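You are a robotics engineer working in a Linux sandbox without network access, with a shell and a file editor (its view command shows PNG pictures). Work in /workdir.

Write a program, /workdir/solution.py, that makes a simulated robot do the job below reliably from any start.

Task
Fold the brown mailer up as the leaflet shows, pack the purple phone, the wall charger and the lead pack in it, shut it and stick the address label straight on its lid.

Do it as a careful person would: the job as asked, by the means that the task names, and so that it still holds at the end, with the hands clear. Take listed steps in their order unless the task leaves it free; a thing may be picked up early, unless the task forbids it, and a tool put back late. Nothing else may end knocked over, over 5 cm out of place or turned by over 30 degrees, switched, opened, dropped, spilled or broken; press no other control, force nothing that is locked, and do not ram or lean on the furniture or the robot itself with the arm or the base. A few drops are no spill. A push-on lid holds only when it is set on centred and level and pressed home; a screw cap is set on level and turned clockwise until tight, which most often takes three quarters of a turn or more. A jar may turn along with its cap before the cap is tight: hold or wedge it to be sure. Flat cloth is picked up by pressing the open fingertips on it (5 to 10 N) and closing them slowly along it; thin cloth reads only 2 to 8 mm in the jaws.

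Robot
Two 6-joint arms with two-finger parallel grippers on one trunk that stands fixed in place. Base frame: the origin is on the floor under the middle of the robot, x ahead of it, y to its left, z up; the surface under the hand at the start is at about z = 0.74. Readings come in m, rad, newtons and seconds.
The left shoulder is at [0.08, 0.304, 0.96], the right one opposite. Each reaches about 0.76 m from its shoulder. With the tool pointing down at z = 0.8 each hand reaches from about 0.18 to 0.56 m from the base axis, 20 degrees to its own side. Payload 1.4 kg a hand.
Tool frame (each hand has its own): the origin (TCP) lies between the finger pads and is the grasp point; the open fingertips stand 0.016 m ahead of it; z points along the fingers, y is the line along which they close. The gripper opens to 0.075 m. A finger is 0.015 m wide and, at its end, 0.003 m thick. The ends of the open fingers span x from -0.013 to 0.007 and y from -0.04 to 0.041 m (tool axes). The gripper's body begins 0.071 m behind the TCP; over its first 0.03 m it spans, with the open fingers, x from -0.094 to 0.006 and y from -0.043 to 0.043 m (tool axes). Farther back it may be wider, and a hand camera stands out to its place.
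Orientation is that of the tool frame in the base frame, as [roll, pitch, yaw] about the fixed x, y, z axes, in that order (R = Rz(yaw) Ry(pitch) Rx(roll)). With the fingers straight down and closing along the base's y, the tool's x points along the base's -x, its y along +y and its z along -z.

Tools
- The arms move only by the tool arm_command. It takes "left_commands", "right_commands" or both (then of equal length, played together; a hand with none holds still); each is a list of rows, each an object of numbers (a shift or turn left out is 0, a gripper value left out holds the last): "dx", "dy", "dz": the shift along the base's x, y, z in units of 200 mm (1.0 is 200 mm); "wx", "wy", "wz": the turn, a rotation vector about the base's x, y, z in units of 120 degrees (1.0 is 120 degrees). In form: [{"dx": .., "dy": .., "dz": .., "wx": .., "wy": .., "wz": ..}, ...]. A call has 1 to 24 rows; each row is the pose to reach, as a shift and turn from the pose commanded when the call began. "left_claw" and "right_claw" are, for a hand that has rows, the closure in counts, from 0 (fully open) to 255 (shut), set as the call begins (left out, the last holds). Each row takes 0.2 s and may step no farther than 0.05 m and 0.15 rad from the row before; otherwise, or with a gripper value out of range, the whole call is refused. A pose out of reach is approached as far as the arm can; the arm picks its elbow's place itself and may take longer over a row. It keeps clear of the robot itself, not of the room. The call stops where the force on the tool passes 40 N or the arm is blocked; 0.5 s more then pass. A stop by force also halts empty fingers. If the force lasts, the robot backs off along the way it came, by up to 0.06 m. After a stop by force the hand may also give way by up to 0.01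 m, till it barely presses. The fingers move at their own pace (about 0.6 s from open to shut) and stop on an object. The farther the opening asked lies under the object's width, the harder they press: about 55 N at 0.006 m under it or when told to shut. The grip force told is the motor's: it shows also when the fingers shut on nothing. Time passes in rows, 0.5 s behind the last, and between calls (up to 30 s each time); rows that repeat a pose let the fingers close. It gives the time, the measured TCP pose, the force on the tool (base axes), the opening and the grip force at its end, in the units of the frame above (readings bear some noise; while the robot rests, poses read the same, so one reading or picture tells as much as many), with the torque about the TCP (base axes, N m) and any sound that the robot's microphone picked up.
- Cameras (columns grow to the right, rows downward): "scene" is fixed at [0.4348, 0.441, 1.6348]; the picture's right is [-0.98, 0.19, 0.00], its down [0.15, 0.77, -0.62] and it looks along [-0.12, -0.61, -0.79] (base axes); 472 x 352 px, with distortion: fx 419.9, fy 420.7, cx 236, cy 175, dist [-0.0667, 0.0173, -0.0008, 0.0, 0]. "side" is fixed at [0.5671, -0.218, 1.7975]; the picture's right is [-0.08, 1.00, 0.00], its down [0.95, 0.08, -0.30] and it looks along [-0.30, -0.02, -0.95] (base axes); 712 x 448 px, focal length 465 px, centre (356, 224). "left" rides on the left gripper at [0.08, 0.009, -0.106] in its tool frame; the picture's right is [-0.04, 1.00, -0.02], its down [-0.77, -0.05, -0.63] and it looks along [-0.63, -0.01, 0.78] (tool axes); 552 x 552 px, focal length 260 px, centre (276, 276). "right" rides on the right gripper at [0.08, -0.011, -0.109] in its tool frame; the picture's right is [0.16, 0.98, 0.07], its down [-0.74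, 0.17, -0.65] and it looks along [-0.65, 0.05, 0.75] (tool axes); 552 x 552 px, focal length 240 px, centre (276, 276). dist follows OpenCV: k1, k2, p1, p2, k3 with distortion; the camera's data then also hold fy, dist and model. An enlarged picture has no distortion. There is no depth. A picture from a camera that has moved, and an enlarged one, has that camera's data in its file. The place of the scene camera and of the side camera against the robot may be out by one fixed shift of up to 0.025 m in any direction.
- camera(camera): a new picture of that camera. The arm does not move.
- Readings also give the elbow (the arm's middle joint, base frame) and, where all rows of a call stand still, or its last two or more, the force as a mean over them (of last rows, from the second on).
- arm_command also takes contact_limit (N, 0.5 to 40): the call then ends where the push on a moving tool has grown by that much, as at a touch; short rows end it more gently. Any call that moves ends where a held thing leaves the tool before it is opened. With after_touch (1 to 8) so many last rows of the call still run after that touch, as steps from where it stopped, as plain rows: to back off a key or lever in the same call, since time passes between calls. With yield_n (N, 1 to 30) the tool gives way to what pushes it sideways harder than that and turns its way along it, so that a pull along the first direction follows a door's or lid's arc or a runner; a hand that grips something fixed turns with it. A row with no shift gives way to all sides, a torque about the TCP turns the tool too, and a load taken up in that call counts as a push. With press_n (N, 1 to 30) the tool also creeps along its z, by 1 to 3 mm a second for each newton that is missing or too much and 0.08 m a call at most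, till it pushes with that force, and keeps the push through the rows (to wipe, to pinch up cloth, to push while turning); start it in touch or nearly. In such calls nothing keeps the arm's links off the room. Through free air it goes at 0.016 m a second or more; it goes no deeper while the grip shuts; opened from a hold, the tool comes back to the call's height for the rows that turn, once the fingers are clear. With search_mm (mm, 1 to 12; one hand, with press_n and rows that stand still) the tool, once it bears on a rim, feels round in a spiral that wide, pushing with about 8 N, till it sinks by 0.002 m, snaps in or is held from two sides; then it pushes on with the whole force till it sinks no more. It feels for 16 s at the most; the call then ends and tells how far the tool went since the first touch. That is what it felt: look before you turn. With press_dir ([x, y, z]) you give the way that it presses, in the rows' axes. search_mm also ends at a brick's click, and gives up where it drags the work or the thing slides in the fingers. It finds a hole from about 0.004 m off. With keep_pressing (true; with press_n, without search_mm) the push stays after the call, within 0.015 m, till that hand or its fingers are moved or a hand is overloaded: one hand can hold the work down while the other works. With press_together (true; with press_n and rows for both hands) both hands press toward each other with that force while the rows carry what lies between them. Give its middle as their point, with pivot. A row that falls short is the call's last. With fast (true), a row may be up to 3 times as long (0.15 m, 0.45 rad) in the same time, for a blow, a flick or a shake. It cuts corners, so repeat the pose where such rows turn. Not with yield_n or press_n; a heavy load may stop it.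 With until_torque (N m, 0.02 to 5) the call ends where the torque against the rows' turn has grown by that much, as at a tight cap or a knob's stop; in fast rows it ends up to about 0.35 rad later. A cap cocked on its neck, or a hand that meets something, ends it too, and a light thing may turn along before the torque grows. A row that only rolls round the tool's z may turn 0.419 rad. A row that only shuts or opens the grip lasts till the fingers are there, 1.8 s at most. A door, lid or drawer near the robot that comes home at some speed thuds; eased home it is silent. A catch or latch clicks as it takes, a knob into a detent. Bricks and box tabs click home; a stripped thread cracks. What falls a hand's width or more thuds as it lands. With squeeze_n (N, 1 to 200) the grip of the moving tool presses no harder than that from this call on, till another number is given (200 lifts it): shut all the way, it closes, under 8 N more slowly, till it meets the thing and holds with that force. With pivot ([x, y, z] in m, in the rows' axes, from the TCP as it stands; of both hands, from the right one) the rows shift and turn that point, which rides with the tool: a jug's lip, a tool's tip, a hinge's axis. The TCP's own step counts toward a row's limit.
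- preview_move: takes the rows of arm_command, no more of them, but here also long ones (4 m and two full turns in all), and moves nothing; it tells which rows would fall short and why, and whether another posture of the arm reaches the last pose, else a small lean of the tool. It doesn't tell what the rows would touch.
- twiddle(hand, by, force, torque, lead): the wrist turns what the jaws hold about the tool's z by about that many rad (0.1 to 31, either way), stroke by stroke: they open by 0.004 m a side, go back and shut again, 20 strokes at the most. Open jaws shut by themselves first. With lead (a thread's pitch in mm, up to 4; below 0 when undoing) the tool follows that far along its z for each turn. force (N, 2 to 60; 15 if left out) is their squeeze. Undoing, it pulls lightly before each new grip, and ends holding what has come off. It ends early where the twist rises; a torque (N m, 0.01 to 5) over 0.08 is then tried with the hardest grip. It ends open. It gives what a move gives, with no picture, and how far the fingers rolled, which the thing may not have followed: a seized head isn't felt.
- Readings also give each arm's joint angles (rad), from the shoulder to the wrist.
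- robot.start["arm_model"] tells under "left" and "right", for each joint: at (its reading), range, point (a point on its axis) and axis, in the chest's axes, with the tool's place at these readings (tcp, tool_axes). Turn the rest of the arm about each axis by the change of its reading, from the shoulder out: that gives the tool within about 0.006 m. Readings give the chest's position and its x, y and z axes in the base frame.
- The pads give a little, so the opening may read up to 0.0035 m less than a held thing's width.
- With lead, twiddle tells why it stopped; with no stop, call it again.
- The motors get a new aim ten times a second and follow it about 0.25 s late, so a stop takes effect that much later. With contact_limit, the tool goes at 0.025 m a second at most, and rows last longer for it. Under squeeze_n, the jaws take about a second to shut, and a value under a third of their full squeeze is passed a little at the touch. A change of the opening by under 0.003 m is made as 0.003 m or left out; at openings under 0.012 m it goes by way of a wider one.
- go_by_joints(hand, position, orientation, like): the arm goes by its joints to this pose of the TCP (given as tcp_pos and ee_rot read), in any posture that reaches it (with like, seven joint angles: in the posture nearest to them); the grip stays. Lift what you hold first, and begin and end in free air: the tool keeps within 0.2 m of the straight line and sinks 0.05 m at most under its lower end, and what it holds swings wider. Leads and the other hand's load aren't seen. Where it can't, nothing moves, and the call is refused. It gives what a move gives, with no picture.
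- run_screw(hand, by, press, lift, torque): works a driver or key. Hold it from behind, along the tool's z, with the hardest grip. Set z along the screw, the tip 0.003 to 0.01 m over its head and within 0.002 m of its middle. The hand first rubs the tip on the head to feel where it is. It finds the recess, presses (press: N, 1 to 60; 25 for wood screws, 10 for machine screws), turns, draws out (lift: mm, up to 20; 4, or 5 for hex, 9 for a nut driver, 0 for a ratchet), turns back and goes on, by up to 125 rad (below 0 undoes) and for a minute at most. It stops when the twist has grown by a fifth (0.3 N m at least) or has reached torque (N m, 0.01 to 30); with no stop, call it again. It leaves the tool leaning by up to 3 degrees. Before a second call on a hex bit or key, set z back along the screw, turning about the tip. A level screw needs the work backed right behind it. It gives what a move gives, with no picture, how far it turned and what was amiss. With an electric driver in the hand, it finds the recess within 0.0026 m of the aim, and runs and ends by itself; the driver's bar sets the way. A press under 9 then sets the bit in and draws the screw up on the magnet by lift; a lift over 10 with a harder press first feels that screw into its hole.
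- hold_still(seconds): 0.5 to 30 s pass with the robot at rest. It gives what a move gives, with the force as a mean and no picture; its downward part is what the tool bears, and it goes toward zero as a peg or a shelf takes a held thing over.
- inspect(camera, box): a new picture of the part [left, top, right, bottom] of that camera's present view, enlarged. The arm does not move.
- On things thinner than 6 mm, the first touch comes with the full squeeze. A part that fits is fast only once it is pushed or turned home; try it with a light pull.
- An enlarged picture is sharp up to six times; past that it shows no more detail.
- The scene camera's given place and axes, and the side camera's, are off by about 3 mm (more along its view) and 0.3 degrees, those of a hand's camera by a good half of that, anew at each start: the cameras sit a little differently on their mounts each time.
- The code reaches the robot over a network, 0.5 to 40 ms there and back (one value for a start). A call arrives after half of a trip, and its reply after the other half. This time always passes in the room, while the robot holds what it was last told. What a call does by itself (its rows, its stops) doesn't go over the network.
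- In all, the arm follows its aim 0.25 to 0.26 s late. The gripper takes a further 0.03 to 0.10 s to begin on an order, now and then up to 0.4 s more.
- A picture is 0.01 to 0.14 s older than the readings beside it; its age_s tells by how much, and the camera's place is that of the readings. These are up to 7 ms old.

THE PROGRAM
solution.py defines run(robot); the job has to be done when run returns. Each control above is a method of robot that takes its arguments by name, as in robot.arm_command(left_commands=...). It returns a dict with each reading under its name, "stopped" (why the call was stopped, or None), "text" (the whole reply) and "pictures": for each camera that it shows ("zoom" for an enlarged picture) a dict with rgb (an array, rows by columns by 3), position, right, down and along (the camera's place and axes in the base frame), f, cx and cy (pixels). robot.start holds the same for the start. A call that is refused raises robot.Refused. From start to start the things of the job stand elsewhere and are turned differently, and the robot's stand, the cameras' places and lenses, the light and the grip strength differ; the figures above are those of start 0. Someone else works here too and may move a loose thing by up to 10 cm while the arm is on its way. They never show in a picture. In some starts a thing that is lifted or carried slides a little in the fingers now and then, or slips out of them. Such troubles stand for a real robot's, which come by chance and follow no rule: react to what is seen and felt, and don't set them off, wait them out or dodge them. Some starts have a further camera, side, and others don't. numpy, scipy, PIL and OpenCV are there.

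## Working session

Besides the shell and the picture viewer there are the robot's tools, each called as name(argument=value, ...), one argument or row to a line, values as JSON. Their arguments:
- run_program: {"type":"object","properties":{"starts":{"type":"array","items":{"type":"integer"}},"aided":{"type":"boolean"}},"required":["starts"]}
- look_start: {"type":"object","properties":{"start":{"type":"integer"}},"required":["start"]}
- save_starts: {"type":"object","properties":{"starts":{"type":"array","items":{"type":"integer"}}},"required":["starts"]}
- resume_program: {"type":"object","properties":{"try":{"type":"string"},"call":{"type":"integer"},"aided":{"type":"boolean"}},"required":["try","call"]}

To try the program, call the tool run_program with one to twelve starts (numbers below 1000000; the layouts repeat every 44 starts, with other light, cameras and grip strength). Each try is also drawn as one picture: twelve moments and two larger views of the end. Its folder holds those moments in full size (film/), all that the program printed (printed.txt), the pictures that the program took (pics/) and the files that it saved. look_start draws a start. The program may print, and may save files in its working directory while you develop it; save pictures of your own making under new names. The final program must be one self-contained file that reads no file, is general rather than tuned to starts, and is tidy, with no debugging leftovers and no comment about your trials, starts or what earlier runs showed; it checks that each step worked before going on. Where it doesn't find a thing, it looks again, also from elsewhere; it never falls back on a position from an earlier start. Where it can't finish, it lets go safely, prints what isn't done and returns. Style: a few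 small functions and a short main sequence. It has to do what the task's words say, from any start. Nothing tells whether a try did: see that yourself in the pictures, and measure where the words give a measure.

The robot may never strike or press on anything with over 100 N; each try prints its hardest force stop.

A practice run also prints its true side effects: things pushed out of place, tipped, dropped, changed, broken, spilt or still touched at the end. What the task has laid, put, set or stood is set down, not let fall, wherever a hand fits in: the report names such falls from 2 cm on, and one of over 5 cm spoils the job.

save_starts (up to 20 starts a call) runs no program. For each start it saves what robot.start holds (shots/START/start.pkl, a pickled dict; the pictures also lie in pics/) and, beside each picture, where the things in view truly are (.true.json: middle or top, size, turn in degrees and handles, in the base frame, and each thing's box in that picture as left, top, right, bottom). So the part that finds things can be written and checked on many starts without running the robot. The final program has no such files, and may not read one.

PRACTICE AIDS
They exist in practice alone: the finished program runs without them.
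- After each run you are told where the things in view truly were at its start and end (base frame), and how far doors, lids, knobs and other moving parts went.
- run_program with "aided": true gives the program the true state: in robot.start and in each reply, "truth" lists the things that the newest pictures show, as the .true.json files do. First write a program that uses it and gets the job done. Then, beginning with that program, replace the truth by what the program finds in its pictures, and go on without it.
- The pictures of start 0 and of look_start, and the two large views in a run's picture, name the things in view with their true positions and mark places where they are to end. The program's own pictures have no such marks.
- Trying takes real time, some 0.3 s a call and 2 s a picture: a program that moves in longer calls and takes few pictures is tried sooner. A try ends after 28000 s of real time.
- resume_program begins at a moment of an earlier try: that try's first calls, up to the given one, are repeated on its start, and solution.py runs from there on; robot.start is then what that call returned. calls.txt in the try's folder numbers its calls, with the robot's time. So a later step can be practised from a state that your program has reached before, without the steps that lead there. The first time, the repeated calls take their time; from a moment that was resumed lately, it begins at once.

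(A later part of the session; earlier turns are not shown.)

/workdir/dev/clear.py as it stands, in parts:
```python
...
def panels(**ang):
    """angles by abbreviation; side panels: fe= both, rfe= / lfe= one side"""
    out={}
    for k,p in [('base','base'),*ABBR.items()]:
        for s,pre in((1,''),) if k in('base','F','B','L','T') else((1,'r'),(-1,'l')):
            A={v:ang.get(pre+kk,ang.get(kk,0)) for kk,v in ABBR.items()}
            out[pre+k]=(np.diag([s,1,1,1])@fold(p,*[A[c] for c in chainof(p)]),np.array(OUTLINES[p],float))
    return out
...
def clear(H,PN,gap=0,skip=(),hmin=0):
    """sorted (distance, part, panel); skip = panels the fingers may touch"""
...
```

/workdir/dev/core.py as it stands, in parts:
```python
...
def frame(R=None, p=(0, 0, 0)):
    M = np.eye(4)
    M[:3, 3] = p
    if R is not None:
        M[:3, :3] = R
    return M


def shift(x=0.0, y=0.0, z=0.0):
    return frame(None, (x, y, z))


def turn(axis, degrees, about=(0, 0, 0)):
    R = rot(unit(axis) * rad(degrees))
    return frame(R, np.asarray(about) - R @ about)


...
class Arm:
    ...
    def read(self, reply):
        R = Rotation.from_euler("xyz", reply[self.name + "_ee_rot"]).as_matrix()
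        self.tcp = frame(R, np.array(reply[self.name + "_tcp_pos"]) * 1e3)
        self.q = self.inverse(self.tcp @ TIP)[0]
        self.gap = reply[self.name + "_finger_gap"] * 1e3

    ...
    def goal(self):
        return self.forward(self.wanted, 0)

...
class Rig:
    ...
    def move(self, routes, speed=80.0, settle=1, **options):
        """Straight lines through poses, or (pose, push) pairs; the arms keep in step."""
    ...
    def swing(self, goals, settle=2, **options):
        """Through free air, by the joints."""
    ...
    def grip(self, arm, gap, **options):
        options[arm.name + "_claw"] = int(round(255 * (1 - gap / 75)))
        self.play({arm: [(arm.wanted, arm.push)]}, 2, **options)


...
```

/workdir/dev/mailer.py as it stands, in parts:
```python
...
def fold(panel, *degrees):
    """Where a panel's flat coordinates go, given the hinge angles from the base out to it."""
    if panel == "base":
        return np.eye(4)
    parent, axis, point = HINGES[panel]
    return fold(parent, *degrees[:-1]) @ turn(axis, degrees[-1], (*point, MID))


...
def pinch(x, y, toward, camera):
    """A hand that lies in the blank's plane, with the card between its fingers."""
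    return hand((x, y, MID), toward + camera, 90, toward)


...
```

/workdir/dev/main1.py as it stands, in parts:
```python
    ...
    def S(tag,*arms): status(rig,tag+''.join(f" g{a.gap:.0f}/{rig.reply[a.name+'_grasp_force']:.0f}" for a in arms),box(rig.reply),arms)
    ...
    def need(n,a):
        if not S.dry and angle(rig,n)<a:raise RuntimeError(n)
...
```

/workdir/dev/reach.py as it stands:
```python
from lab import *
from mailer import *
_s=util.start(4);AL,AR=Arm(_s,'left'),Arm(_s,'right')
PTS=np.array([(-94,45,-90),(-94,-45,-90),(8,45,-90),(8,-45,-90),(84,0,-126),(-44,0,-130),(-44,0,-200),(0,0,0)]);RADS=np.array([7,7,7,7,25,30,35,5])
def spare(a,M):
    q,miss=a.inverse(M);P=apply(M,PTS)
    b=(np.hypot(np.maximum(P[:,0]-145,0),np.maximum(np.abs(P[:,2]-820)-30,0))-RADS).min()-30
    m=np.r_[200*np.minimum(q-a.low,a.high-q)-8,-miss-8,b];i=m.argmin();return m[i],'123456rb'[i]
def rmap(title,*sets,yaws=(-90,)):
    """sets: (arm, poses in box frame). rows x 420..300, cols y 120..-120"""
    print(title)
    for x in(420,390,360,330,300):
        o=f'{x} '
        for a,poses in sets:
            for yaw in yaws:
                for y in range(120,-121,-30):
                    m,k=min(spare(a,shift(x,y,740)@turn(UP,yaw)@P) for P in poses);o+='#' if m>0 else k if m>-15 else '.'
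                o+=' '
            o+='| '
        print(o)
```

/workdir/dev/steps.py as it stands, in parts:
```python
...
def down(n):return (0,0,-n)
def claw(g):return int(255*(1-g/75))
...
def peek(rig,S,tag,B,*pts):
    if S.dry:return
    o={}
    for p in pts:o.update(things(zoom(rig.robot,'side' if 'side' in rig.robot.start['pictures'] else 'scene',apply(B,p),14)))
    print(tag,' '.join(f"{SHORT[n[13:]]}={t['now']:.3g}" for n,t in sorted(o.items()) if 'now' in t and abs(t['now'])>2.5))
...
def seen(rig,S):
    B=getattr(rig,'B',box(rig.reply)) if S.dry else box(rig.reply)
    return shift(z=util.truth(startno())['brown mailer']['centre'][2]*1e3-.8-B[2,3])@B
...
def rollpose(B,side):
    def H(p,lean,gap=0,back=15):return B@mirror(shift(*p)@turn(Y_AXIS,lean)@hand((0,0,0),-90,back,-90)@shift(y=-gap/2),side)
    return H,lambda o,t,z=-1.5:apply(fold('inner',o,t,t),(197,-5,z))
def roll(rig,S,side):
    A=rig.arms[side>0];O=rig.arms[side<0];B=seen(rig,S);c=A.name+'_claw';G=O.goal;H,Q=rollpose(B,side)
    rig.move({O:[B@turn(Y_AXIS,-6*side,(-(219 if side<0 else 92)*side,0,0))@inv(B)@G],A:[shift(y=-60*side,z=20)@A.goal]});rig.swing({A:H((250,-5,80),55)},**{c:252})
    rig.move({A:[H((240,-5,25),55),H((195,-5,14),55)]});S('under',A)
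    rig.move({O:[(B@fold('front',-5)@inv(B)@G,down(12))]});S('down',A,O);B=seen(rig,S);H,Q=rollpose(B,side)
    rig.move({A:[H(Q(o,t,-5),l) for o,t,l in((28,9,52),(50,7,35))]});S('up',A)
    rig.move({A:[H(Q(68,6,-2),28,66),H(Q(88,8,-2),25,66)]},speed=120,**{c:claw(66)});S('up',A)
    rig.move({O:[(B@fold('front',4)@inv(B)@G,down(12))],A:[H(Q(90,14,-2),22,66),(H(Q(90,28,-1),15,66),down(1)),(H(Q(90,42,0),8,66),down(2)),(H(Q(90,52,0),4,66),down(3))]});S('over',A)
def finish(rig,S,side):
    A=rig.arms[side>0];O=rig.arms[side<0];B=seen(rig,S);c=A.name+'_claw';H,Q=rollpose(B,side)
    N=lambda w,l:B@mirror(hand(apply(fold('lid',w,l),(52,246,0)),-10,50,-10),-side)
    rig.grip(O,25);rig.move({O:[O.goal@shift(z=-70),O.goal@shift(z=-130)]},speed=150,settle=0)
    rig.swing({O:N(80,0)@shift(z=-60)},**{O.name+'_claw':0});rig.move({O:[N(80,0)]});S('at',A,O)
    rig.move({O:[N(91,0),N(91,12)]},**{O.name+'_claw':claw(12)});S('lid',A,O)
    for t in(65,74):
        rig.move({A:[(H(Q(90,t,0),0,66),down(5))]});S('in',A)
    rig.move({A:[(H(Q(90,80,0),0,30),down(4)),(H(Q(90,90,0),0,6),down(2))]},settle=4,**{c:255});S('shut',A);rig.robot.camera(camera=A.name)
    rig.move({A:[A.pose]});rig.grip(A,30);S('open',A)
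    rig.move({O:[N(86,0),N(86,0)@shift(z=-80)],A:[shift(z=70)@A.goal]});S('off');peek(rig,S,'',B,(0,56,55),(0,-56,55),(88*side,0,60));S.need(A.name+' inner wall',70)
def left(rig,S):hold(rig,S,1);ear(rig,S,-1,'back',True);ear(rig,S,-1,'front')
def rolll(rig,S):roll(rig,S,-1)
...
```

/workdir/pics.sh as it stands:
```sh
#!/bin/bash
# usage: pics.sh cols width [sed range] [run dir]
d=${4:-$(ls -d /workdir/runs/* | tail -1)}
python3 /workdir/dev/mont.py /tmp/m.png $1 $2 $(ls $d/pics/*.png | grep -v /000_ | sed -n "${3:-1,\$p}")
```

View /workdir/start0/pics/000_scene.png

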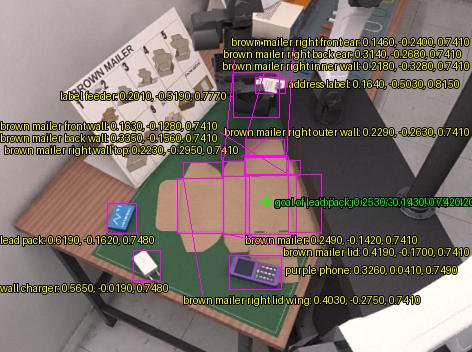

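View /workdir/runs/047_start4/film.png

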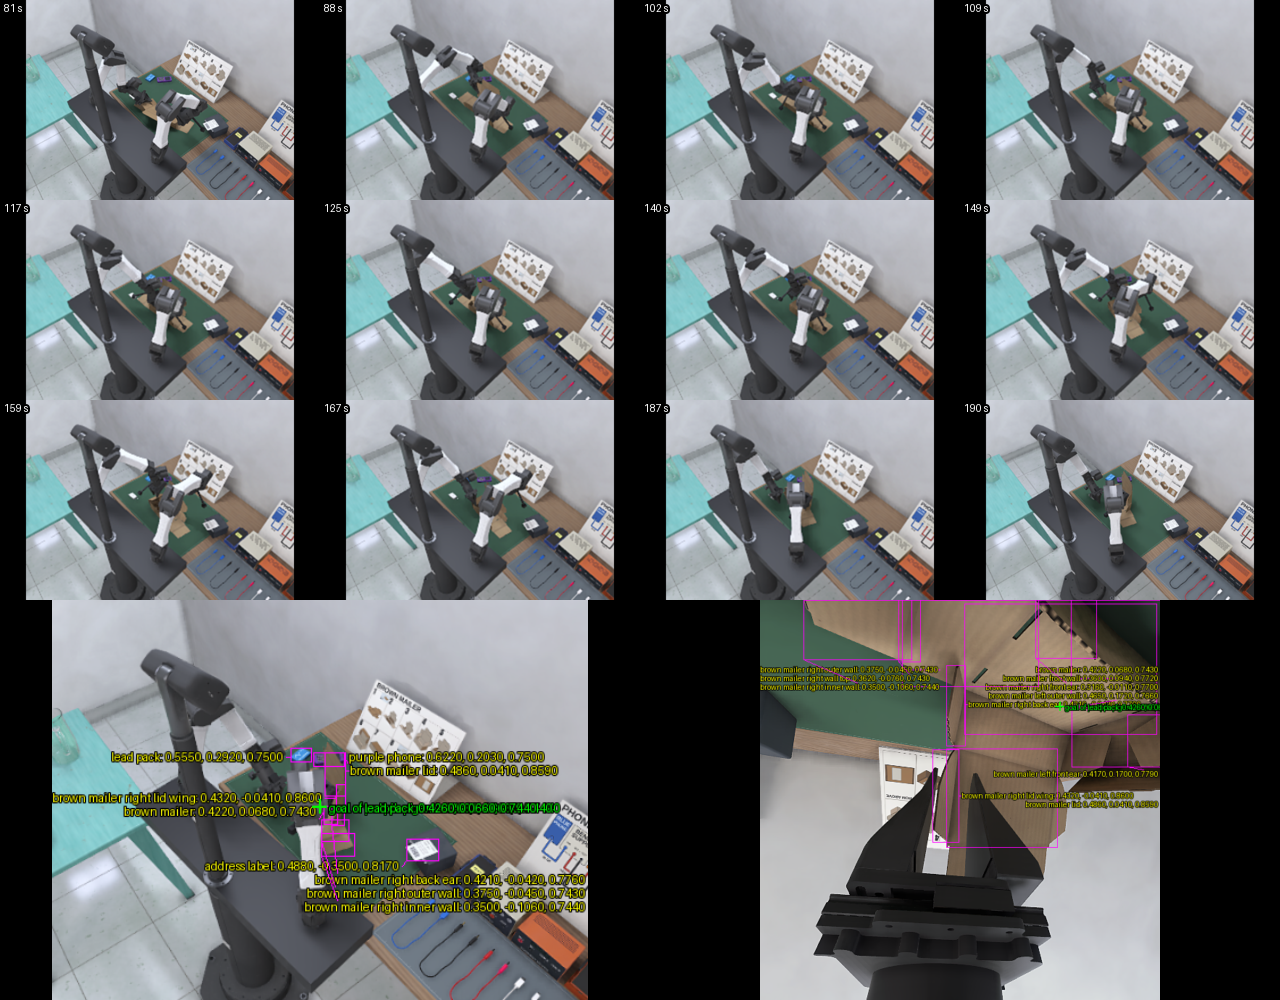

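```bash
cd /workdir && ls runs/047_start4/pics; cat runs/047_start4/calls.txt | cut -c1-150 | sed -n 58,82p
```

```text
103_left.json
103_left.png
108_zoom.json
108_zoom.png
109_zoom.json
109_zoom.png
110_zoom.json
110_zoom.png
58 120.1 s arm_command
59 122.1 s arm_command
60 123.2 s arm_command
61 125.1 s arm_command
62 126.7 s arm_command
63 131.0 s arm_command
64 133.2 s arm_command
65 134.7 s arm_command
66 136.8 s arm_command
67 138.2 s arm_command
68 140.3 s arm_command
69 141.6 s arm_command
70 143.4 s arm_command
71 146.1 s arm_command
72 147.6 s arm_command
73 149.4 s arm_command
74 150.5 s arm_command
75 151.4 s arm_command
76 153.7 s arm_command
77 153.8 s camera
78 154.9 s arm_command
79 156.0 s arm_command
80 158.8 s arm_command
81 158.8 s inspect
82 158.8 s inspect
```

```bash
cd /workdir && cut -c1-170 runs/044_start4/log.txt | head -14
python3 - <<'E'
import re
s=open('dev/steps.py').read()
i=s.index('def finish');j=s.index('def left(')
s=s[:i]+'''def erect(rig,S):
    L,R=rig.arms;B=seen(rig,S)
    E=lambda w,e,t=30:B@fold('back ear',w,e)@pinch(122,97,t,-90)@shift(z=8)
    rig.grip(R,25);rig.move({R:[R.goal@shift(z=-60),B@shift(130,-10,60)@inv(B)@R.goal]},speed=150,settle=0);peek(rig,S,'',B,(0,56,55))
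    rig.swing({R:E(73,-6)@shift(z=-60)},right_claw=claw(45));rig.move({R:[E(73,-6)]});rig.grip(R,0);S('at',L,R);peek(rig,S,'',B,(0,56,55))
    rig.move({R:[(E(91,0),down(3))]},speed=30);S('erect',L,R);peek(rig,S,'',B,(0,56,55))
def finish(rig,S,side):
    A=rig.arms[side>0];O=rig.arms[side<0];B=seen(rig,S);c=A.name+'_claw';H,Q=rollpose(B,side)
    for t in(65,74):
        rig.move({A:[(H(Q(90,t,0),0,66),down(5))]});S('in',A)
    rig.move({A:[(H(Q(90,80,0),0,30),down(4)),(H(Q(90,90,0),0,6),down(2))]},settle=4,**{c:255});S('shut',A);rig.robot.camera(camera=A.name)
    rig.move({A:[A.pose]});rig.grip(A,30);S('open',A)
    rig.grip(O,30);S('open',O);peek(rig,S,'',B,(0,56,55),(0,-56,55),(88*side,0,60));S.need(A.name+' wall top',70)
'''+s[j:]
open('dev/steps.py','w').write(s)
E
./steps erect,finl 047_start4:68
```

```text
resumed 036_start4 25 0.24
#26 over g2/17: M[402, 5, 743] -101 t0 F=142 |r [50.9 -17.7 27.9] f[0.6 -3.1 -7.2]
#27 press g8/4: M[401, 5, 743] -101 t0 F=146 lfe=-8.8 rfe=-8.8 |r [56. -22.2 14.3] f[-1.4 -0.5 -9.9]
#28 press g8/4: M[401, 5, 743] -101 t0 F=149 lfe=-17.4 rfe=-17.4 |r [56.4 -23. 11.8] f[-0.8 -0.6 -10.2]
#30 back g1/58: M[402, 5, 743] -102 t0 F=144 lfe=-10.2 rfe=-10.2 |r [57.5 -30.7 16. ] f[0.5 0.4 -4.4]
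#32 rest g20/0: M[392, 6, 743] -104 t0 F=85.9 lfe=-4.6 rfe=-4.6 |r [55.5 -53.1 45.5] f[-0.1 0.1 -0.2]
#35 rolled g2/58: M[397, -18, 785] -83 t12 F=88.6 lfe=-4.6 rfe=-4.6 |r [57.5 -50.9 35.7] f[-1.1 -0.7 0.2]
#38 pinched g1/57: M[395, -18, 789] -83 t12 F=91.2 lbe=21 rfe=-4.6 |l [-112.5 98.3 21.6] f[-0.1 -0.5 0.1]
#39 lift g1/58: M[381, -12, 744] -84 t1 F=93.4 lbe=3 lfe=-4.6 rfe=-4.6 |l [-118.6 56.7 36.6] f[2.4 1.5 -7. ]
#43 over g1/58: M[374, -34, 743] -78 t0 B=149 lbe=-27.4 lfe=-4.6 lw=-13 rfe=-4.6 |l [-116.3 33.1 28. ] f[-1.1 5.2 -9.1]
#44 up g1/58: M[412, -28, 745] -76 t1 B=90.3 lbe=-15.6 lfe=-4.6 lw=-10.2 L=5.7 rfe=-4.6 |l [-116.4 66. 36.5] f[-0.4 -0.8 0.3]
#45 hold g1/58: M[410, -31, 744] -75 t0 B=89.1 lbe=-17.5 lfe=-4.6 lw=-11.1 L=5 rfe=-4.6 |l [-120.3 66.5 33.3] f[-0.2 -0.2 -9.8]
ERR right misses by 28 at [  -1.   73.   38.   96.   32. -121.]
start 4 t 158.3
  REACH right (11, 97) -31 [  -4.   70.   48.   97.   31. -112.]
```

```bash
cd /workdir/dev && cat > /tmp/a.py <<'E'
from clear import *
for cam in(-90,90):
  for t in(10,20,30,45,60):
    o=[]
    for x,y,yaw in((388,-31,-89),(370,0,-90),(400,20,-90),(385,0,-80),(385,0,-100)):
        B=shift(x,y,743)@turn(UP,yaw)
        o.append(min((round(m),k) for m,k in(spare(AR,B@fold('back ear',w,0)@pinch(122,97,t,cam)@shift(z=8)) for w in(70,91))))
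    H=fold('back ear',75,0)@pinch(122,97,t,cam)@shift(z=8)
    print(cam,t,o,clear(H,panels(F=88,B=75),45,('rbe','rw'))[:2])
E
PYTHONPATH=. python3 /tmp/a.py
```

```text
Traceback (most recent call last):
  File "/tmp/a.py", line 1, in <module>
    from clear import *
  File "/workdir/dev/clear.py", line 1, in <module>
    from reach import *
  File "/workdir/dev/reach.py", line 1, in <module>
    from lab import *
  File "/workdir/dev/lab.py", line 2, in <module>
    from core import *
  File "/workdir/dev/core.py", line 4, in <module>
    import cv2
ModuleNotFoundError: No module named 'cv2'
```

```bash
cd /workdir && cat > py <<'E'
#!/bin/bash
# usage: ./py <<E ... E   (python with dev on the path)
PYTHONPATH=$PYTHONPATH:/workdir/dev python3 "${@:--}"
E
chmod +x py; ./py /tmp/a.py
```

```text
-90 10 [(22, '5'), (18, '5'), (18, '5'), (-54, '4'), (26, '5')] [(-36, 'cam', 'table'), (-15, 'stalk', 'table')]
-90 20 [(55, '5'), (51, '5'), (51, '5'), (-1, '4'), (53, '5')] [(-12, 'cam', 'table'), (6, 'stalk', 'table')]
-90 30 [(54, 'r'), (84, '5'), (58, 'r'), (9, 'r'), (84, '5')] [(11, 'rail', 'rw'), (13, 'cam', 'table')]
-90 45 [(44, 'r'), (68, 'r'), (37, 'r'), (3, 'r'), (106, 'r')] [(3, 'rail', 'rw'), (4, 'motor', 'rw')]
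-90 60 [(31, 'r'), (48, 'r'), (15, 'r'), (-8, '4'), (76, 'r')] [(0, 'motor', 'rw'), (3, 'rail', 'L')]
90 10 [(25, '5'), (20, '5'), (18, '5'), (-33, '4'), (-83, '6')] [(-48, 'f', 'table'), (-48, 'rail', 'table')]
90 20 [(57, '5'), (55, '5'), (52, '5'), (13, '4'), (1, '6')] [(-34, 'f', 'table'), (-31, 'rail', 'table')]
90 30 [(63, 'r'), (84, '6'), (64, '6'), (18, 'r'), (22, '6')] [(-19, 'f', 'table'), (-13, 'rail', 'table')]
90 45 [(60, 'r'), (71, '6'), (59, '6'), (16, 'r'), (26, '6')] [(8, 'f', 'table'), (16, 'rail', 'table')]
90 60 [(51, 'r'), (56, '6'), (43, 'r'), (10, 'r'), (18, '6')] [(11, 'cam', 'rw'), (11, 'stalk', 'rw')]
```

```bash
cd /workdir && python3 - <<'E'
s=open('dev/steps.py').read()
s=s.replace("rig.swing({R:E(73,-6)@shift(z=-60)},right_claw=claw(45));rig.move({R:[E(73,-6)]})","rig.swing({R:E(76,0)@shift(z=-50)},right_claw=claw(45));rig.move({R:[E(76,0)]})").replace("E=lambda w,e,t=30:","E=lambda w,e,t=34:")
open('dev/steps.py','w').write(s)
E
./steps erect,finl 047_start4:68
```

```text
start 4 t 157.3
```

resume_program(
  try="047_start4",
  call=68,
  aided=true,
)

```text
start 4: the program ran to its end; ended at 159 s after 19 calls; force stops 0; side effects: return label is still touched; mailer left side is still touched; mailer left inner is still touched; picture: runs/048_start4/film.png
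truly, at the start (base frame, m): brown mailer middle [0.408, -0.012, 0.743], turned -110.0 degrees; purple phone middle [0.622, 0.203, 0.75], turned -127.0 degrees; brown mailer inside top [0.412, -0.013, 0.744], turned -110.0 degrees; wall charger middle [0.33, 0.228, 0.75], turned -94.0 degrees; lead pack middle [0.555, 0.292, 0.75], turned -172.0 degrees; address label middle [0.488, -0.35, 0.817], turned -110.0 degrees; blue phone plug middle [0.396, -0.473, 0.746], turned -95.0 degrees; blue usb plug middle [0.391, -0.528, 0.747], turned -95.0 degrees; blue lead middle [0.286, -0.491, 0.744]; black banana plug middle [0.388, -0.586, 0.748], turned -95.0 degrees; black lead middle [0.275, -0.604, 0.744]; black banana plug middle [0.383, -0.642, 0.748], turned -95.0 degrees; label feeder middle [0.526, -0.364, 0.78], turned -110.0 degrees; red banana plug middle [0.378, -0.701, 0.748], turned -95.0 degrees; brown mailer right inner wall middle [0.344, -0.189, 0.743], turned to 0.0 degrees (shut 90.0, open 0.0); brown mailer right wall top middle [0.355, -0.158, 0.743], turned to 0.0 degrees (shut 90.0, open 0.0)
truly, at the end (base frame, m): brown mailer middle [0.393, -0.023, 0.743], turned -89.0 degrees; purple phone middle [0.622, 0.203, 0.75], turned -127.0 degrees; brown mailer inside top [0.397, -0.023, 0.744], turned -89.0 degrees; wall charger middle [0.331, 0.231, 0.75], turned -91.0 degrees; lead pack middle [0.555, 0.292, 0.75], turned -172.0 degrees; address label middle [0.488, -0.35, 0.817], turned -110.0 degrees; brown mailer left inner wall middle [0.393, 0.044, 0.788], turned to 110.0 degrees (shut 90.0, open 0.0); brown mailer left wall top middle [0.392, 0.067, 0.807], turned to 24.2 degrees (shut 90.0, open 0.0); brown mailer left outer wall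 middle [0.392, 0.068, 0.774], turned to 89.7 degrees (shut 90.0, open 0.0); brown mailer left front ear middle [0.36, 0.065, 0.774], turned to 89.5 degrees (shut 90.0, open 0.0); brown mailer left back ear middle [0.433, 0.066, 0.778], turned to 89.4 degrees (shut 90.0, open 0.0); brown mailer right back ear middle [0.461, -0.135, 0.77], turned to -5.9 degrees (shut 90.0, open 0.0); brown mailer right lid wing middle [0.471, -0.128, 0.858], turned to 1.1 degrees (shut 90.0, open 0.0); brown mailer right wall top middle [0.395, -0.178, 0.743], turned to 1.0 degrees (shut 90.0, open 0.0); brown mailer right inner wall middle [0.395, -0.211, 0.745], turned to 1.1 degrees (shut 90.0, open 0.0); brown mailer front wall middle [0.336, -0.024, 0.774], turned to 87.2 degrees (shut 90.0, open 0.0)
truly, parts that move: brown mailer right inner wall turns from 90 (shut) to 0 (open) degrees: 0 at the start, 0 to 1.2 on the way, 1.1 at the end; brown mailer right wall top turns from 90 (shut) to 0 (open) degrees: 0 at the start, 0 to 1.2 on the way, 1 at the end; brown mailer right front ear turns from 90 (shut) to 0 (open) degrees: -4.6 at the start, -4.6 to -3 on the way, -3 at the end; brown mailer front wall turns from 90 (shut) to 0 (open) degrees: 84 at the start, 79.5 to 91.8 on the way, 87.2 at the end; brown mailer right outer wall turns from 90 (shut) to 0 (open) degrees: 0.7 at the start, 0.3 to 3.3 on the way, 0.3 at the end; brown mailer left front ear turns from 90 (shut) to 0 (open) degrees: 79.8 at the start, 79.7 to 90.1 on the way, 89.5 at the end; brown mailer right back ear turns from 90 (shut) to 0 (open) degrees: -6.7 at the start, -6.7 to -5.9 on the way, -5.9 at the end; brown mailer left lid wing turns from 90 (shut) to 0 (open) degrees: -14.5 at the start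, -14.5 to -14.5 on the way, -14.5 at the end
```

```bash
cd /workdir && ./last
```

```text
## /workdir/runs/048_start4
resumed 047_start4 68 0.24
 B=71.3 F=88.9 lbe=93.8 lfe=89.6 li=64.9 lw=-14.5 lo=90.1 lt=40.9 rfe=-3
#74 at g66/0 g0/44: [388, -31, 743] -89 F=87.9 lbe=92.9 lfe=89.5 li=65.6 lo=89.7 lt=40.9 rbe=-5.9 |l [-81.1 -3.8 52.6] f[-0.1 -0.6 -1.3] |r [147. 72.7 59.6] f[-9.5 2.6 -3.8]
 F=87.9 lbe=92.9 lfe=89.5 li=65.6 lo=89.7 lt=40.9 rbe=-5.9
#76 erect g66/0 g0/44: [388, -31, 743] -89 lbe=92.6 lfe=89.5 li=65.9 lo=89.6 lt=40.9 rbe=-5.9 |l [-81.3 -3.9 52.5] f[-0.1 -0.7 -1.2] |r [148.3 72.2 50.1] f[-7.9 1.7 -0.9]
 lbe=92.6 lfe=89.5 li=65.9 lo=89.6 lt=40.9 rbe=-5.9
#78 in g66/0: [388, -31, 743] -89 lbe=92.2 lfe=90 li=94.7 lo=90.4 lt=29.1 rbe=-5.9 |l [-84.1 -4.1 40.9] f[-0.8 0. -4.5]
#79 in g66/1: [388, -31, 743] -89 F=87.8 lbe=91.5 lfe=90 li=103 lo=90.4 lt=24.6 rbe=-5.9 |l [-81.9 -3.7 33.7] f[-2.1 0.1 -4.6]
#80 shut g7/31: [391, -30, 743] -89 lbe=90 lfe=90.1 li=130 lo=90.5 lt=45.3 rbe=-5.9 |l [-86.1 -5.5 32.6] f[0.2 0. -4.5]
#83 open g31/9: [393, -23, 743] -89 F=87.2 lbe=89.4 lfe=89.5 li=109 lo=89.7 lt=24.8 rbe=-5.9 |l [-75.8 -3.9 37.8] f[-0.3 0. -1.4]
#84 open g30/0: [393, -23, 743] -89 F=87.2 lbe=89.4 lfe=89.5 li=110 lo=89.7 lt=24.2 rbe=-5.9 |r [156.2 68.1 49.4] f[-7.3 0.8 0.4]
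 F=87.2 lbe=89.4 lfe=89.5 li=110 lo=89.7 lt=24.2 rbe=-5.9
ERR left wall top
```

```bash
cd /workdir && python3 - <<'E'
s=open('dev/steps.py').read()
s=s.replace("""def erect(rig,S):
    L,R=rig.arms;B=seen(rig,S)
""","""def erect(rig,S):
    L,R=rig.arms;rig.B=shift(y=70)@seen(rig,S)
    rig.move({L:[(L.goal,down(3)),(shift(y=70)@L.goal,down(3))],R:[(R.goal,down(1)),(shift(y=70)@R.goal,down(1))]},speed=40,settle=2);S('moved',L,R);B=seen(rig,S)
""")
open('dev/steps.py','w').write(s)
E
./steps erect,finl 047_start4:68
```

```text
start 4 t 160.4
```

resume_program(
  try="047_start4",
  call=68,
  aided=true,
)

```text
start 4: the program ran to its end; ended at 162 s after 20 calls; force stops 0; side effects: mailer left inner is still touched; mailer flap is still touched; picture: runs/049_start4/film.png
truly, at the start (base frame, m): brown mailer middle [0.408, -0.012, 0.743], turned -110.0 degrees; purple phone middle [0.622, 0.203, 0.75], turned -127.0 degrees; brown mailer inside top [0.412, -0.013, 0.744], turned -110.0 degrees; wall charger middle [0.33, 0.228, 0.75], turned -94.0 degrees; lead pack middle [0.555, 0.292, 0.75], turned -172.0 degrees; address label middle [0.488, -0.35, 0.817], turned -110.0 degrees; blue phone plug middle [0.396, -0.473, 0.746], turned -95.0 degrees; blue usb plug middle [0.391, -0.528, 0.747], turned -95.0 degrees; blue lead middle [0.286, -0.491, 0.744]; black banana plug middle [0.388, -0.586, 0.748], turned -95.0 degrees; black lead middle [0.275, -0.604, 0.744]; black banana plug middle [0.383, -0.642, 0.748], turned -95.0 degrees; label feeder middle [0.526, -0.364, 0.78], turned -110.0 degrees; red banana plug middle [0.378, -0.701, 0.748], turned -95.0 degrees; brown mailer right inner wall middle [0.344, -0.189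, 0.743], turned to 0.0 degrees (shut 90.0, open 0.0); brown mailer right wall top middle [0.355, -0.158, 0.743], turned to 0.0 degrees (shut 90.0, open 0.0)
truly, at the end (base frame, m): brown mailer middle [0.391, 0.054, 0.743], turned -96.0 degrees; purple phone middle [0.622, 0.203, 0.75], turned -127.0 degrees; brown mailer inside top [0.395, 0.054, 0.744], turned -96.0 degrees; wall charger middle [0.331, 0.231, 0.75], turned -91.0 degrees; lead pack middle [0.555, 0.292, 0.75], turned -172.0 degrees; address label middle [0.488, -0.35, 0.817], turned -110.0 degrees; brown mailer left wall top middle [0.4, 0.145, 0.807], turned to 39.2 degrees (shut 90.0, open 0.0); brown mailer left inner wall middle [0.398, 0.126, 0.784], turned to 107.5 degrees (shut 90.0, open 0.0); brown mailer right back ear middle [0.44, -0.064, 0.772], turned to -4.2 degrees (shut 90.0, open 0.0); brown mailer left outer wall middle [0.4, 0.145, 0.774], turned to 87.9 degrees (shut 90.0, open 0.0); brown mailer left front ear middle [0.367, 0.145, 0.774], turned to 89.3 degrees (shut 90.0, open 0.0); brown mailer right lid wing middle [0.445, -0.058, 0.861], turned to -1.2 degrees (shut 90.0, open 0.0); brown mailer right outer wall middle [0.379, -0.068, 0.743], turned to 0.5 degrees (shut 90.0, open 0.0); brown mailer right wall top middle [0.376, -0.101, 0.744], turned to 1.2 degrees (shut 90.0, open 0.0); brown mailer right inner wall middle [0.373, -0.133, 0.745], turned to 1.1 degrees (shut 90.0, open 0.0); brown mailer front wall middle [0.334, 0.06, 0.774], turned to 86.8 degrees (shut 90.0, open 0.0)
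truly, parts that move: brown mailer right inner wall turns from 90 (shut) to 0 (open) degrees: 0 at the start, 0 to 1.2 on the way, 1.1 at the end; brown mailer right wall top turns from 90 (shut) to 0 (open) degrees: 0 at the start, 0 to 1.2 on the way, 1.2 at the end; brown mailer left wall top turns from 90 (shut) to 0 (open) degrees: 42.1 at the start, 31.2 to 52.6 on the way, 39.2 at the end; brown mailer left inner wall turns from 90 (shut) to 0 (open) degrees: 61.1 at the start, 61.1 to 126.9 on the way, 107.5 at the end; brown mailer left outer wall turns from 90 (shut) to 0 (open) degrees: 90.4 at the start, 82.3 to 90.4 on the way, 87.9 at the end; brown mailer right front ear turns from 90 (shut) to 0 (open) degrees: -4.6 at the start, -4.6 to -4.6 on the way, -4.6 at the end; brown mailer left front ear turns from 90 (shut) to 0 (open) degrees: 90.1 at the start, 88.7 to 90.1 on the way, 89.3 at the end; brown mailer left back ear turns from 90 (shut) to 0 (open) degrees: 95 at the start, 88.7 to 95 on the way, 89.3 at the end
```

```bash
cd /workdir && ./last
```

```text
## /workdir/runs/049_start4
resumed 047_start4 68 0.24
#69 moved g66/0 g2/58: [389, 45, 743] -87 F=91 lbe=89.3 lfe=89.5 li=71 lw=-14.5 lo=88.4 lt=38.8 rfe=-4.6 |l [-76.6 -4.2 49.4] f[-0.1 -0.5 -0.7] |r [60.3 -54.6 43.4] f[-0. 0.7 -0.5]
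 B=71.3 F=88.4 lbe=88.8 lfe=89.4 li=71 lw=-14.5 lo=88.2 lt=39.1 L=13.7 rfe=-4.6
#75 at g66/0 g1/58: [388, 46, 743] -87 F=87.7 lbe=88.9 lfe=89.3 li=69.5 lo=87.8 lt=40.9 rw=-5.1 |l [-75.5 -4.8 48.9] f[-0.2 -0.4 -0.6] |r [116.8 65.5 36.9] f[-0.7 0.2 -0.3]
 F=87.7 lbe=88.9 lfe=89.3 li=69.5 lo=87.8 lt=40.9 rw=-5.1
#77 erect g66/0 g1/58: [383, 48, 743] -93 F=87.6 lbe=89.3 lfe=89.3 li=66.3 lo=88 lt=42.8 rbe=-5.8 |l [-73.1 -7.7 48.7] f[-0.2 -0.4 -0.5] |r [116.7 62.1 37.5] f[-3. 2.9 -5.2]
 F=87.6 lbe=89.3 lfe=89.3 li=66.3 lo=88 lt=42.8 rbe=-5.8
#79 in g66/1: [384, 49, 743] -93 lbe=88.7 lfe=88.7 li=78.2 lo=82.3 lt=43.8 rbe=-5.8 |l [-80.5 -5.8 42.5] f[-1. 0.2 -5.5]
#80 in g66/0: [384, 49, 743] -93 lbe=88.8 lfe=88.8 li=93.6 lo=83.3 lt=31.2 rbe=-5.8 |l [-80.3 -0.6 38.3] f[-2. 0.1 -6.8] the left forearm leant on something, up to 8 N
#81 shut g5/58: [389, 53, 745] -94 t2 lbe=90 lfe=89.9 li=127 lo=90.4 lt=52.5 rbe=-6.9 |l [-87.1 -0.5 36. ] f[1.8 0.2 -8.9] the left forearm leant on something, up to 14 N
#84 open g30/0: [391, 54, 743] -95 lbe=89.3 lfe=89.3 li=109 lo=88.1 lt=39.3 rbe=-8 rw=-3.2 |l [-85.9 -2. 39.4] f[-0. -0.1 -0.4]
#85 open g30/0: [391, 54, 743] -96 lbe=89.3 lfe=89.3 li=108 lo=87.9 lt=39.2 rbe=-4.2 |r [119.9 67.2 32.7] f[-0.2 0.7 -0.3]
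 lbe=89.3 lfe=89.3 li=108 lo=87.9 lt=39.2 rbe=-4.2
ERR left wall top
```

```bash
cd /workdir && ./pics.sh 4 300; ./py <<'E'
from clear import *
from steps import rollpose
H,Q=rollpose(np.eye(4),-1)
for back in(15,25,35,45):
  for L,w in((0,0),(14,0),(0,63),(-20,0)):
    print(back,L,w,[clear(H(Q(90,t,0),l,g,back),panels(F=90,B=90,L=L,w=w,lo=90,lt=t,li=t,lfe=90,lbe=90),g,('lo','lt','li','lfe','lbe'))[:2] for t,l,g in((28,15,66),(74,0,66),(90,0,6))])
E
```

```text
15 0 0 [[(-1, 'f', 'T'), (-1, 'rail', 'T')], [(-1, 'f', 'L'), (-1, 'f', 'lw')], [(-1, 'f', 'L'), (-1, 'f', 'lw')]]
15 14 0 [[(-1, 'f', 'L'), (-1, 'f', 'T')], [(-1, 'motor', 'lw'), (-1, 'rail', 'L')], [(-1, 'f', 'L'), (-1, 'f', 'lw')]]
15 0 63 [[(-1, 'f', 'T'), (-1, 'rail', 'T')], [(-1, 'f', 'L'), (-1, 'motor', 'lw')], [(-1, 'f', 'L'), (-1, 'f', 'lw')]]
15 -20 0 [[(24, 'f', 'lw'), (27, 'f', 'L')], [(8, 'f', 'L'), (8, 'f', 'lw')], [(6, 'f', 'L'), (6, 'f', 'lw')]]
25 0 0 [[(5, 'f', 'T'), (11, 'rail', 'T')], [(5, 'f', 'L'), (5, 'f', 'lw')], [(5, 'f', 'L'), (5, 'f', 'lw')]]
25 14 0 [[(-1, 'f', 'L'), (-1, 'f', 'T')], [(-1, 'f', 'L'), (-1, 'f', 'lw')], [(0, 'f', 'L'), (0, 'f', 'lw')]]
25 0 63 [[(5, 'f', 'T'), (11, 'rail', 'T')], [(0, 'motor', 'lw'), (0, 'rail', 'lw')], [(-1, 'f', 'lw'), (-1, 'rail', 'lw')]]
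25 -20 0 [[(44, 'f', 'lw'), (47, 'f', 'L')], [(27, 'f', 'F'), (28, 'f', 'L')], [(21, 'f', 'base'), (22, 'f', 'table')]]
35 0 0 [[(23, 'f', 'T'), (31, 'f', 'L')], [(18, 'f', 'F'), (23, 'f', 'L')], [(14, 'f', 'F'), (20, 'f', 'base')]]
35 14 0 [[(-1, 'f', 'T'), (3, 'rail', 'T')], [(4, 'f', 'L'), (4, 'f', 'lw')], [(5, 'f', 'L'), (5, 'f', 'lw')]]
35 0 63 [[(22, 'f', 'lw'), (23, 'f', 'T')], [(0, 'rail', 'lw'), (9, 'motor', 'lw')], [(-1, 'f', 'lw'), (1, 'rail', 'lw')]]
35 -20 0 [[(54, 'f', 'F'), (59, 'rail', 'li')], [(18, 'f', 'F'), (28, 'f', 'base')], [(14, 'f', 'F'), (20, 'f', 'base')]]
45 0 0 [[(42, 'f', 'T'), (49, 'f', 'L')], [(8, 'f', 'F'), (25, 'rail', 'lo')], [(3, 'f', 'F'), (19, 'rail', 'lo')]]
45 14 0 [[(7, 'f', 'T'), (18, 'rail', 'T')], [(8, 'f', 'F'), (21, 'f', 'L')], [(3, 'f', 'F'), (19, 'rail', 'lo')]]
45 0 63 [[(24, 'f', 'lw'), (42, 'f', 'T')], [(8, 'f', 'F'), (10, 'rail', 'lw')], [(-1, 'f', 'lw'), (3, 'f', 'F')]]
45 -20 0 [[(50, 'f', 'F'), (51, 'rail', 'li')], [(8, 'f', 'F'), (25, 'rail', 'lo')], [(3, 'f', 'F'), (19, 'rail', 'lo')]]
```

View /tmp/m.png

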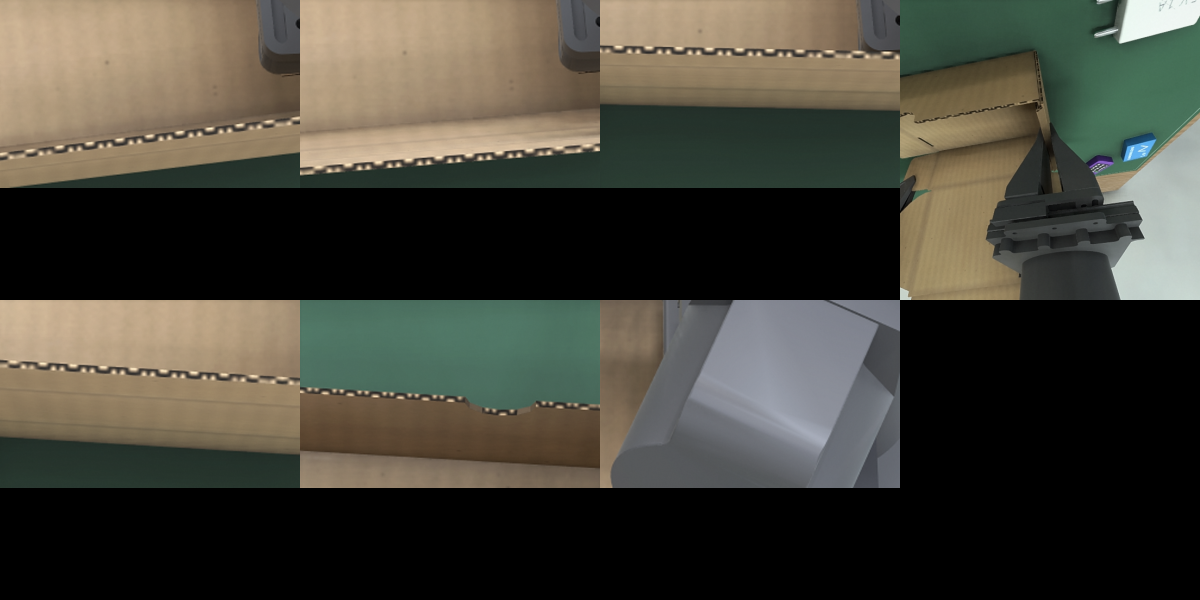

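```bash
cd /workdir && sed -i 's/def H(p,lean,gap=0,back=15)/def H(p,lean,gap=0,back=37)/' dev/steps.py && ./steps rolll,erect,finl 046_start4:61
```

```text
start 4 t 160.5
```

resume_program(
  try="046_start4",
  call=61,
  aided=true,
)

```text
start 4: the program ran to its end; ended at 162 s after 27 calls; force stops 0; side effects: mailer left side is still touched; mailer left inner is still touched; picture: runs/050_start4/film.png
truly, at the start (base frame, m): brown mailer middle [0.408, -0.012, 0.743], turned -110.0 degrees; purple phone middle [0.622, 0.203, 0.75], turned -127.0 degrees; brown mailer inside top [0.412, -0.013, 0.744], turned -110.0 degrees; wall charger middle [0.33, 0.228, 0.75], turned -94.0 degrees; lead pack middle [0.555, 0.292, 0.75], turned -172.0 degrees; address label middle [0.488, -0.35, 0.817], turned -110.0 degrees; blue phone plug middle [0.396, -0.473, 0.746], turned -95.0 degrees; blue usb plug middle [0.391, -0.528, 0.747], turned -95.0 degrees; blue lead middle [0.286, -0.491, 0.744]; black banana plug middle [0.388, -0.586, 0.748], turned -95.0 degrees; black lead middle [0.275, -0.604, 0.744]; black banana plug middle [0.383, -0.642, 0.748], turned -95.0 degrees; label feeder middle [0.526, -0.364, 0.78], turned -110.0 degrees; red banana plug middle [0.378, -0.701, 0.748], turned -95.0 degrees; brown mailer right inner wall middle [0.344, -0.189, 0.743], turned to 0.0 degrees (shut 90.0, open 0.0); brown mailer right wall top middle [0.355, -0.158, 0.743], turned to 0.0 degrees (shut 90.0, open 0.0)
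truly, at the end (base frame, m): brown mailer middle [0.385, 0.065, 0.743], turned -91.0 degrees; purple phone middle [0.622, 0.203, 0.75], turned -127.0 degrees; brown mailer inside top [0.389, 0.065, 0.744], turned -91.0 degrees; wall charger middle [0.331, 0.231, 0.75], turned -91.0 degrees; lead pack middle [0.555, 0.292, 0.75], turned -172.0 degrees; address label middle [0.488, -0.35, 0.817], turned -110.0 degrees; brown mailer left front ear middle [0.353, 0.154, 0.774], turned to 89.4 degrees (shut 90.0, open 0.0); brown mailer left inner wall middle [0.386, 0.14, 0.782], turned to 112.5 degrees (shut 90.0, open 0.0); brown mailer left outer wall middle [0.386, 0.156, 0.774], turned to 88.6 degrees (shut 90.0, open 0.0); brown mailer right back ear middle [0.443, -0.049, 0.772], turned to -4.6 degrees (shut 90.0, open 0.0); brown mailer left wall top middle [0.386, 0.156, 0.807], turned to 40.7 degrees (shut 90.0, open 0.0); brown mailer left back ear middle [0.419, 0.153, 0.774], turned to 89.4 degrees (shut 90.0, open 0.0); brown mailer right wall top middle [0.382, -0.09, 0.744], turned to 1.2 degrees (shut 90.0, open 0.0); brown mailer right outer wall middle [0.383, -0.057, 0.743], turned to 0.7 degrees (shut 90.0, open 0.0); brown mailer front wall middle [0.327, 0.066, 0.774], turned to 87.1 degrees (shut 90.0, open 0.0); brown mailer right lid wing middle [0.434, -0.042, 0.86], turned to -1.4 degrees (shut 90.0, open 0.0)
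truly, parts that move: brown mailer right inner wall turns from 90 (shut) to 0 (open) degrees: 0 at the start, 0 to 1.2 on the way, 1.1 at the end; brown mailer right wall top turns from 90 (shut) to 0 (open) degrees: 0 at the start, 0 to 1.2 on the way, 1.2 at the end; brown mailer right front ear turns from 90 (shut) to 0 (open) degrees: -4.6 at the start, -4.6 to -4.6 on the way, -4.6 at the end; brown mailer front wall turns from 90 (shut) to 0 (open) degrees: 84 at the start, 79.7 to 91.7 on the way, 87.1 at the end; brown mailer right outer wall turns from 90 (shut) to 0 (open) degrees: 0.7 at the start, 0.4 to 3.2 on the way, 0.7 at the end; brown mailer left front ear turns from 90 (shut) to 0 (open) degrees: 79.8 at the start, 79.7 to 90.2 on the way, 89.4 at the end; brown mailer right back ear turns from 90 (shut) to 0 (open) degrees: -6.7 at the start, -6.7 to -0 on the way, -4.6 at the end; brown mailer left lid wing turns from 90 (shut) to 0 (open) degrees: -14.5 at the start, -14.5 to -14.5 on the way, -14.5 at the end
```

```bash
cd /workdir && ./last
```

```text
## /workdir/runs/050_start4
resumed 046_start4 61 0.21
#64 under g0/44: [403, -25, 761] -88 t8 F=79.7 lfe=79.8 rbe=-5.9 rfe=-4.6 ro=3.2 |l [-201.1 -16. -3. ] f[-1.1 -0.3 1.2]
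#65 down g0/44 g2/58: [387, -33, 743] -89 F=84.4 lbe=69.1 lfe=79.7 li=4.1 lo=8.1 lt=4.4 rbe=-5.9 rfe=-4.6 |l [-209.3 -2.1 14.6] f[-1. -0.7 1. ] |r [62. -59.1 41.7] f[-7.1 3.2 -19.4]
#66 up g0/44: [387, -33, 743] -89 F=84.4 lbe=73.7 lfe=82.9 li=6.3 lw=-14.5 lo=50.7 lt=6.8 rfe=-4.6 |l [-155.8 -1.6 87.9] f[0. -0.1 -0.4]
#67 up g66/0: [387, -33, 743] -89 F=84.4 lbe=89.5 lfe=89.5 li=6.8 lw=-14.5 lo=89.9 lt=7.4 rfe=-4.6 |l [-115. -2.1 94.7] f[-0.3 -0.3 0.2]
#68 over g66/0: [389, -30, 743] -89 F=91.7 lbe=94.6 lfe=90.2 li=66.3 lw=-14.5 lo=90.5 lt=39.8 rfe=-4.6 |l [-81.4 -4.6 55. ] f[0.5 -0.1 -3.6]
#69 moved g66/0 g2/58: [388, 44, 743] -87 F=91.6 lbe=91.4 lfe=89.5 li=77.3 lw=-14.5 lo=89.5 lt=35.6 rfe=-4.6 |l [-77.9 -6.1 49. ] f[-0.5 -2. 1.3] |r [60.1 -54.1 43.4] f[-1.1 1.1 -1.8]
 B=71.1 F=88.4 lbe=90.9 lfe=89.5 li=77.9 lw=-14.5 lo=89.3 lt=35.6 rfe=-4.6
#75 at g66/0 g1/58: [386, 50, 743] -87 F=87.4 lbe=88.7 lfe=89.3 li=75.1 lo=87.3 lt=38.6 rw=-6.1 |l [-72.1 -6.6 47.6] f[-0.8 -1.9 1.7] |r [120.4 66. 37.7] f[-0.1 -0. 0. ]
 F=87.4 lbe=88.7 lfe=89.3 li=75.1 lo=87.3 lt=38.6 rw=-6.1
#77 erect g66/0 g1/58: [381, 50, 743] -91 F=87.2 lbe=89.2 lfe=89.2 li=72.9 lo=86.7 lt=41.1 rbe=-3.9 rw=-6.2 |l [-71.6 -6.9 47.4] f[-0.7 -1.9 1.9] |r [121.2 60.6 38.4] f[-2.4 2.4 -4.9]
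 F=87.2 lbe=89.2 lfe=89.2 li=72.9 lo=86.7 lt=41.1 rbe=-3.9 rw=-6.2
#79 in g66/2: [380, 51, 743] -90 lbe=88.9 lfe=88.9 li=97.6 lo=83.7 lt=28.2 rbe=-2.9 rw=-5.9 |l [-80. -5.7 40.2] f[-1.5 0.1 -4.2]
#80 in g66/0: [380, 52, 743] -90 lbe=89.3 lfe=89.2 li=105 lo=87.2 lt=36 rbe=-3.2 rw=-5.9 |l [-87.7 -8.6 27.5] f[-2.4 -1.2 -0.7]
#81 shut g5/58: [383, 55, 743] -92 F=87.1 lbe=89.9 lfe=89.9 li=126 lo=90.4 lt=53.5 rbe=-4.5 rw=-6.1 |l [-87.5 -19.3 20.2] f[-0.2 1.7 -2.3]
#84 open g30/0: [383, 55, 743] -92 F=87.1 lbe=89.5 lfe=89.5 li=119 lo=89.5 lt=44.9 rbe=-4.6 rw=-6.2 |l [-86.9 -19.5 20. ] f[-0.2 0.5 -0.8]
#85 open g30/0: [385, 65, 743] -91 F=87.1 lbe=89.4 lfe=89.4 li=112 lo=88.6 lt=40.7 rbe=-4.6 |r [135.4 61.8 35.1] f[0.3 0.7 -0.1]
 F=87.1 lbe=89.4 lfe=89.4 li=112 lo=88.6 lt=40.7 rbe=-4.6
ERR left wall top
```

```bash
cd /workdir && python3 - <<'E'
s=open('dev/steps.py').read()
s=s.replace("(H(Q(90,42,0),8,66),down(2)),(H(Q(90,52,0),4,66),down(3))]});S('over',A)","(H(Q(90,38,0),8,66),down(2))]});S('over',A)")
s=s.replace("{L:[(L.goal,down(3)),(shift(y=70)@L.goal,down(3))]","{L:[(L.goal,down(1.5)),(shift(y=70)@L.goal,down(1.5))]")
s=s.replace("rig.move({R:[(E(91,0),down(3))]},speed=30)","rig.move({R:[(frame(E(95,0)[:3,:3],E(90,0)[:3,3]),down(5))]},speed=30,settle=3)")
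i=s.index("    for t in(65,74):");j=s.index("    rig.move({A:[A.pose]});rig.grip(A,30)")
s=s[:i]+'''    for t in(52,65):
        rig.move({A:[(H(Q(90,t,0),0,66),down(2))]});S('in',A)
    for u,g,l in((72,40,-4),(80,26,-8),(85,17,-12),(87,13,-14)):
        rig.move({A:[(H((u,-5,18),l,g),down(1))]},settle=3,**{c:claw(g)});S('shut',A)
    rig.robot.camera(camera=A.name)
'''+s[j:]
open('dev/steps.py','w').write(s)
E
./steps rolll,erect,finl 046_start4:61
```

```text
start 4 t 164.4
```

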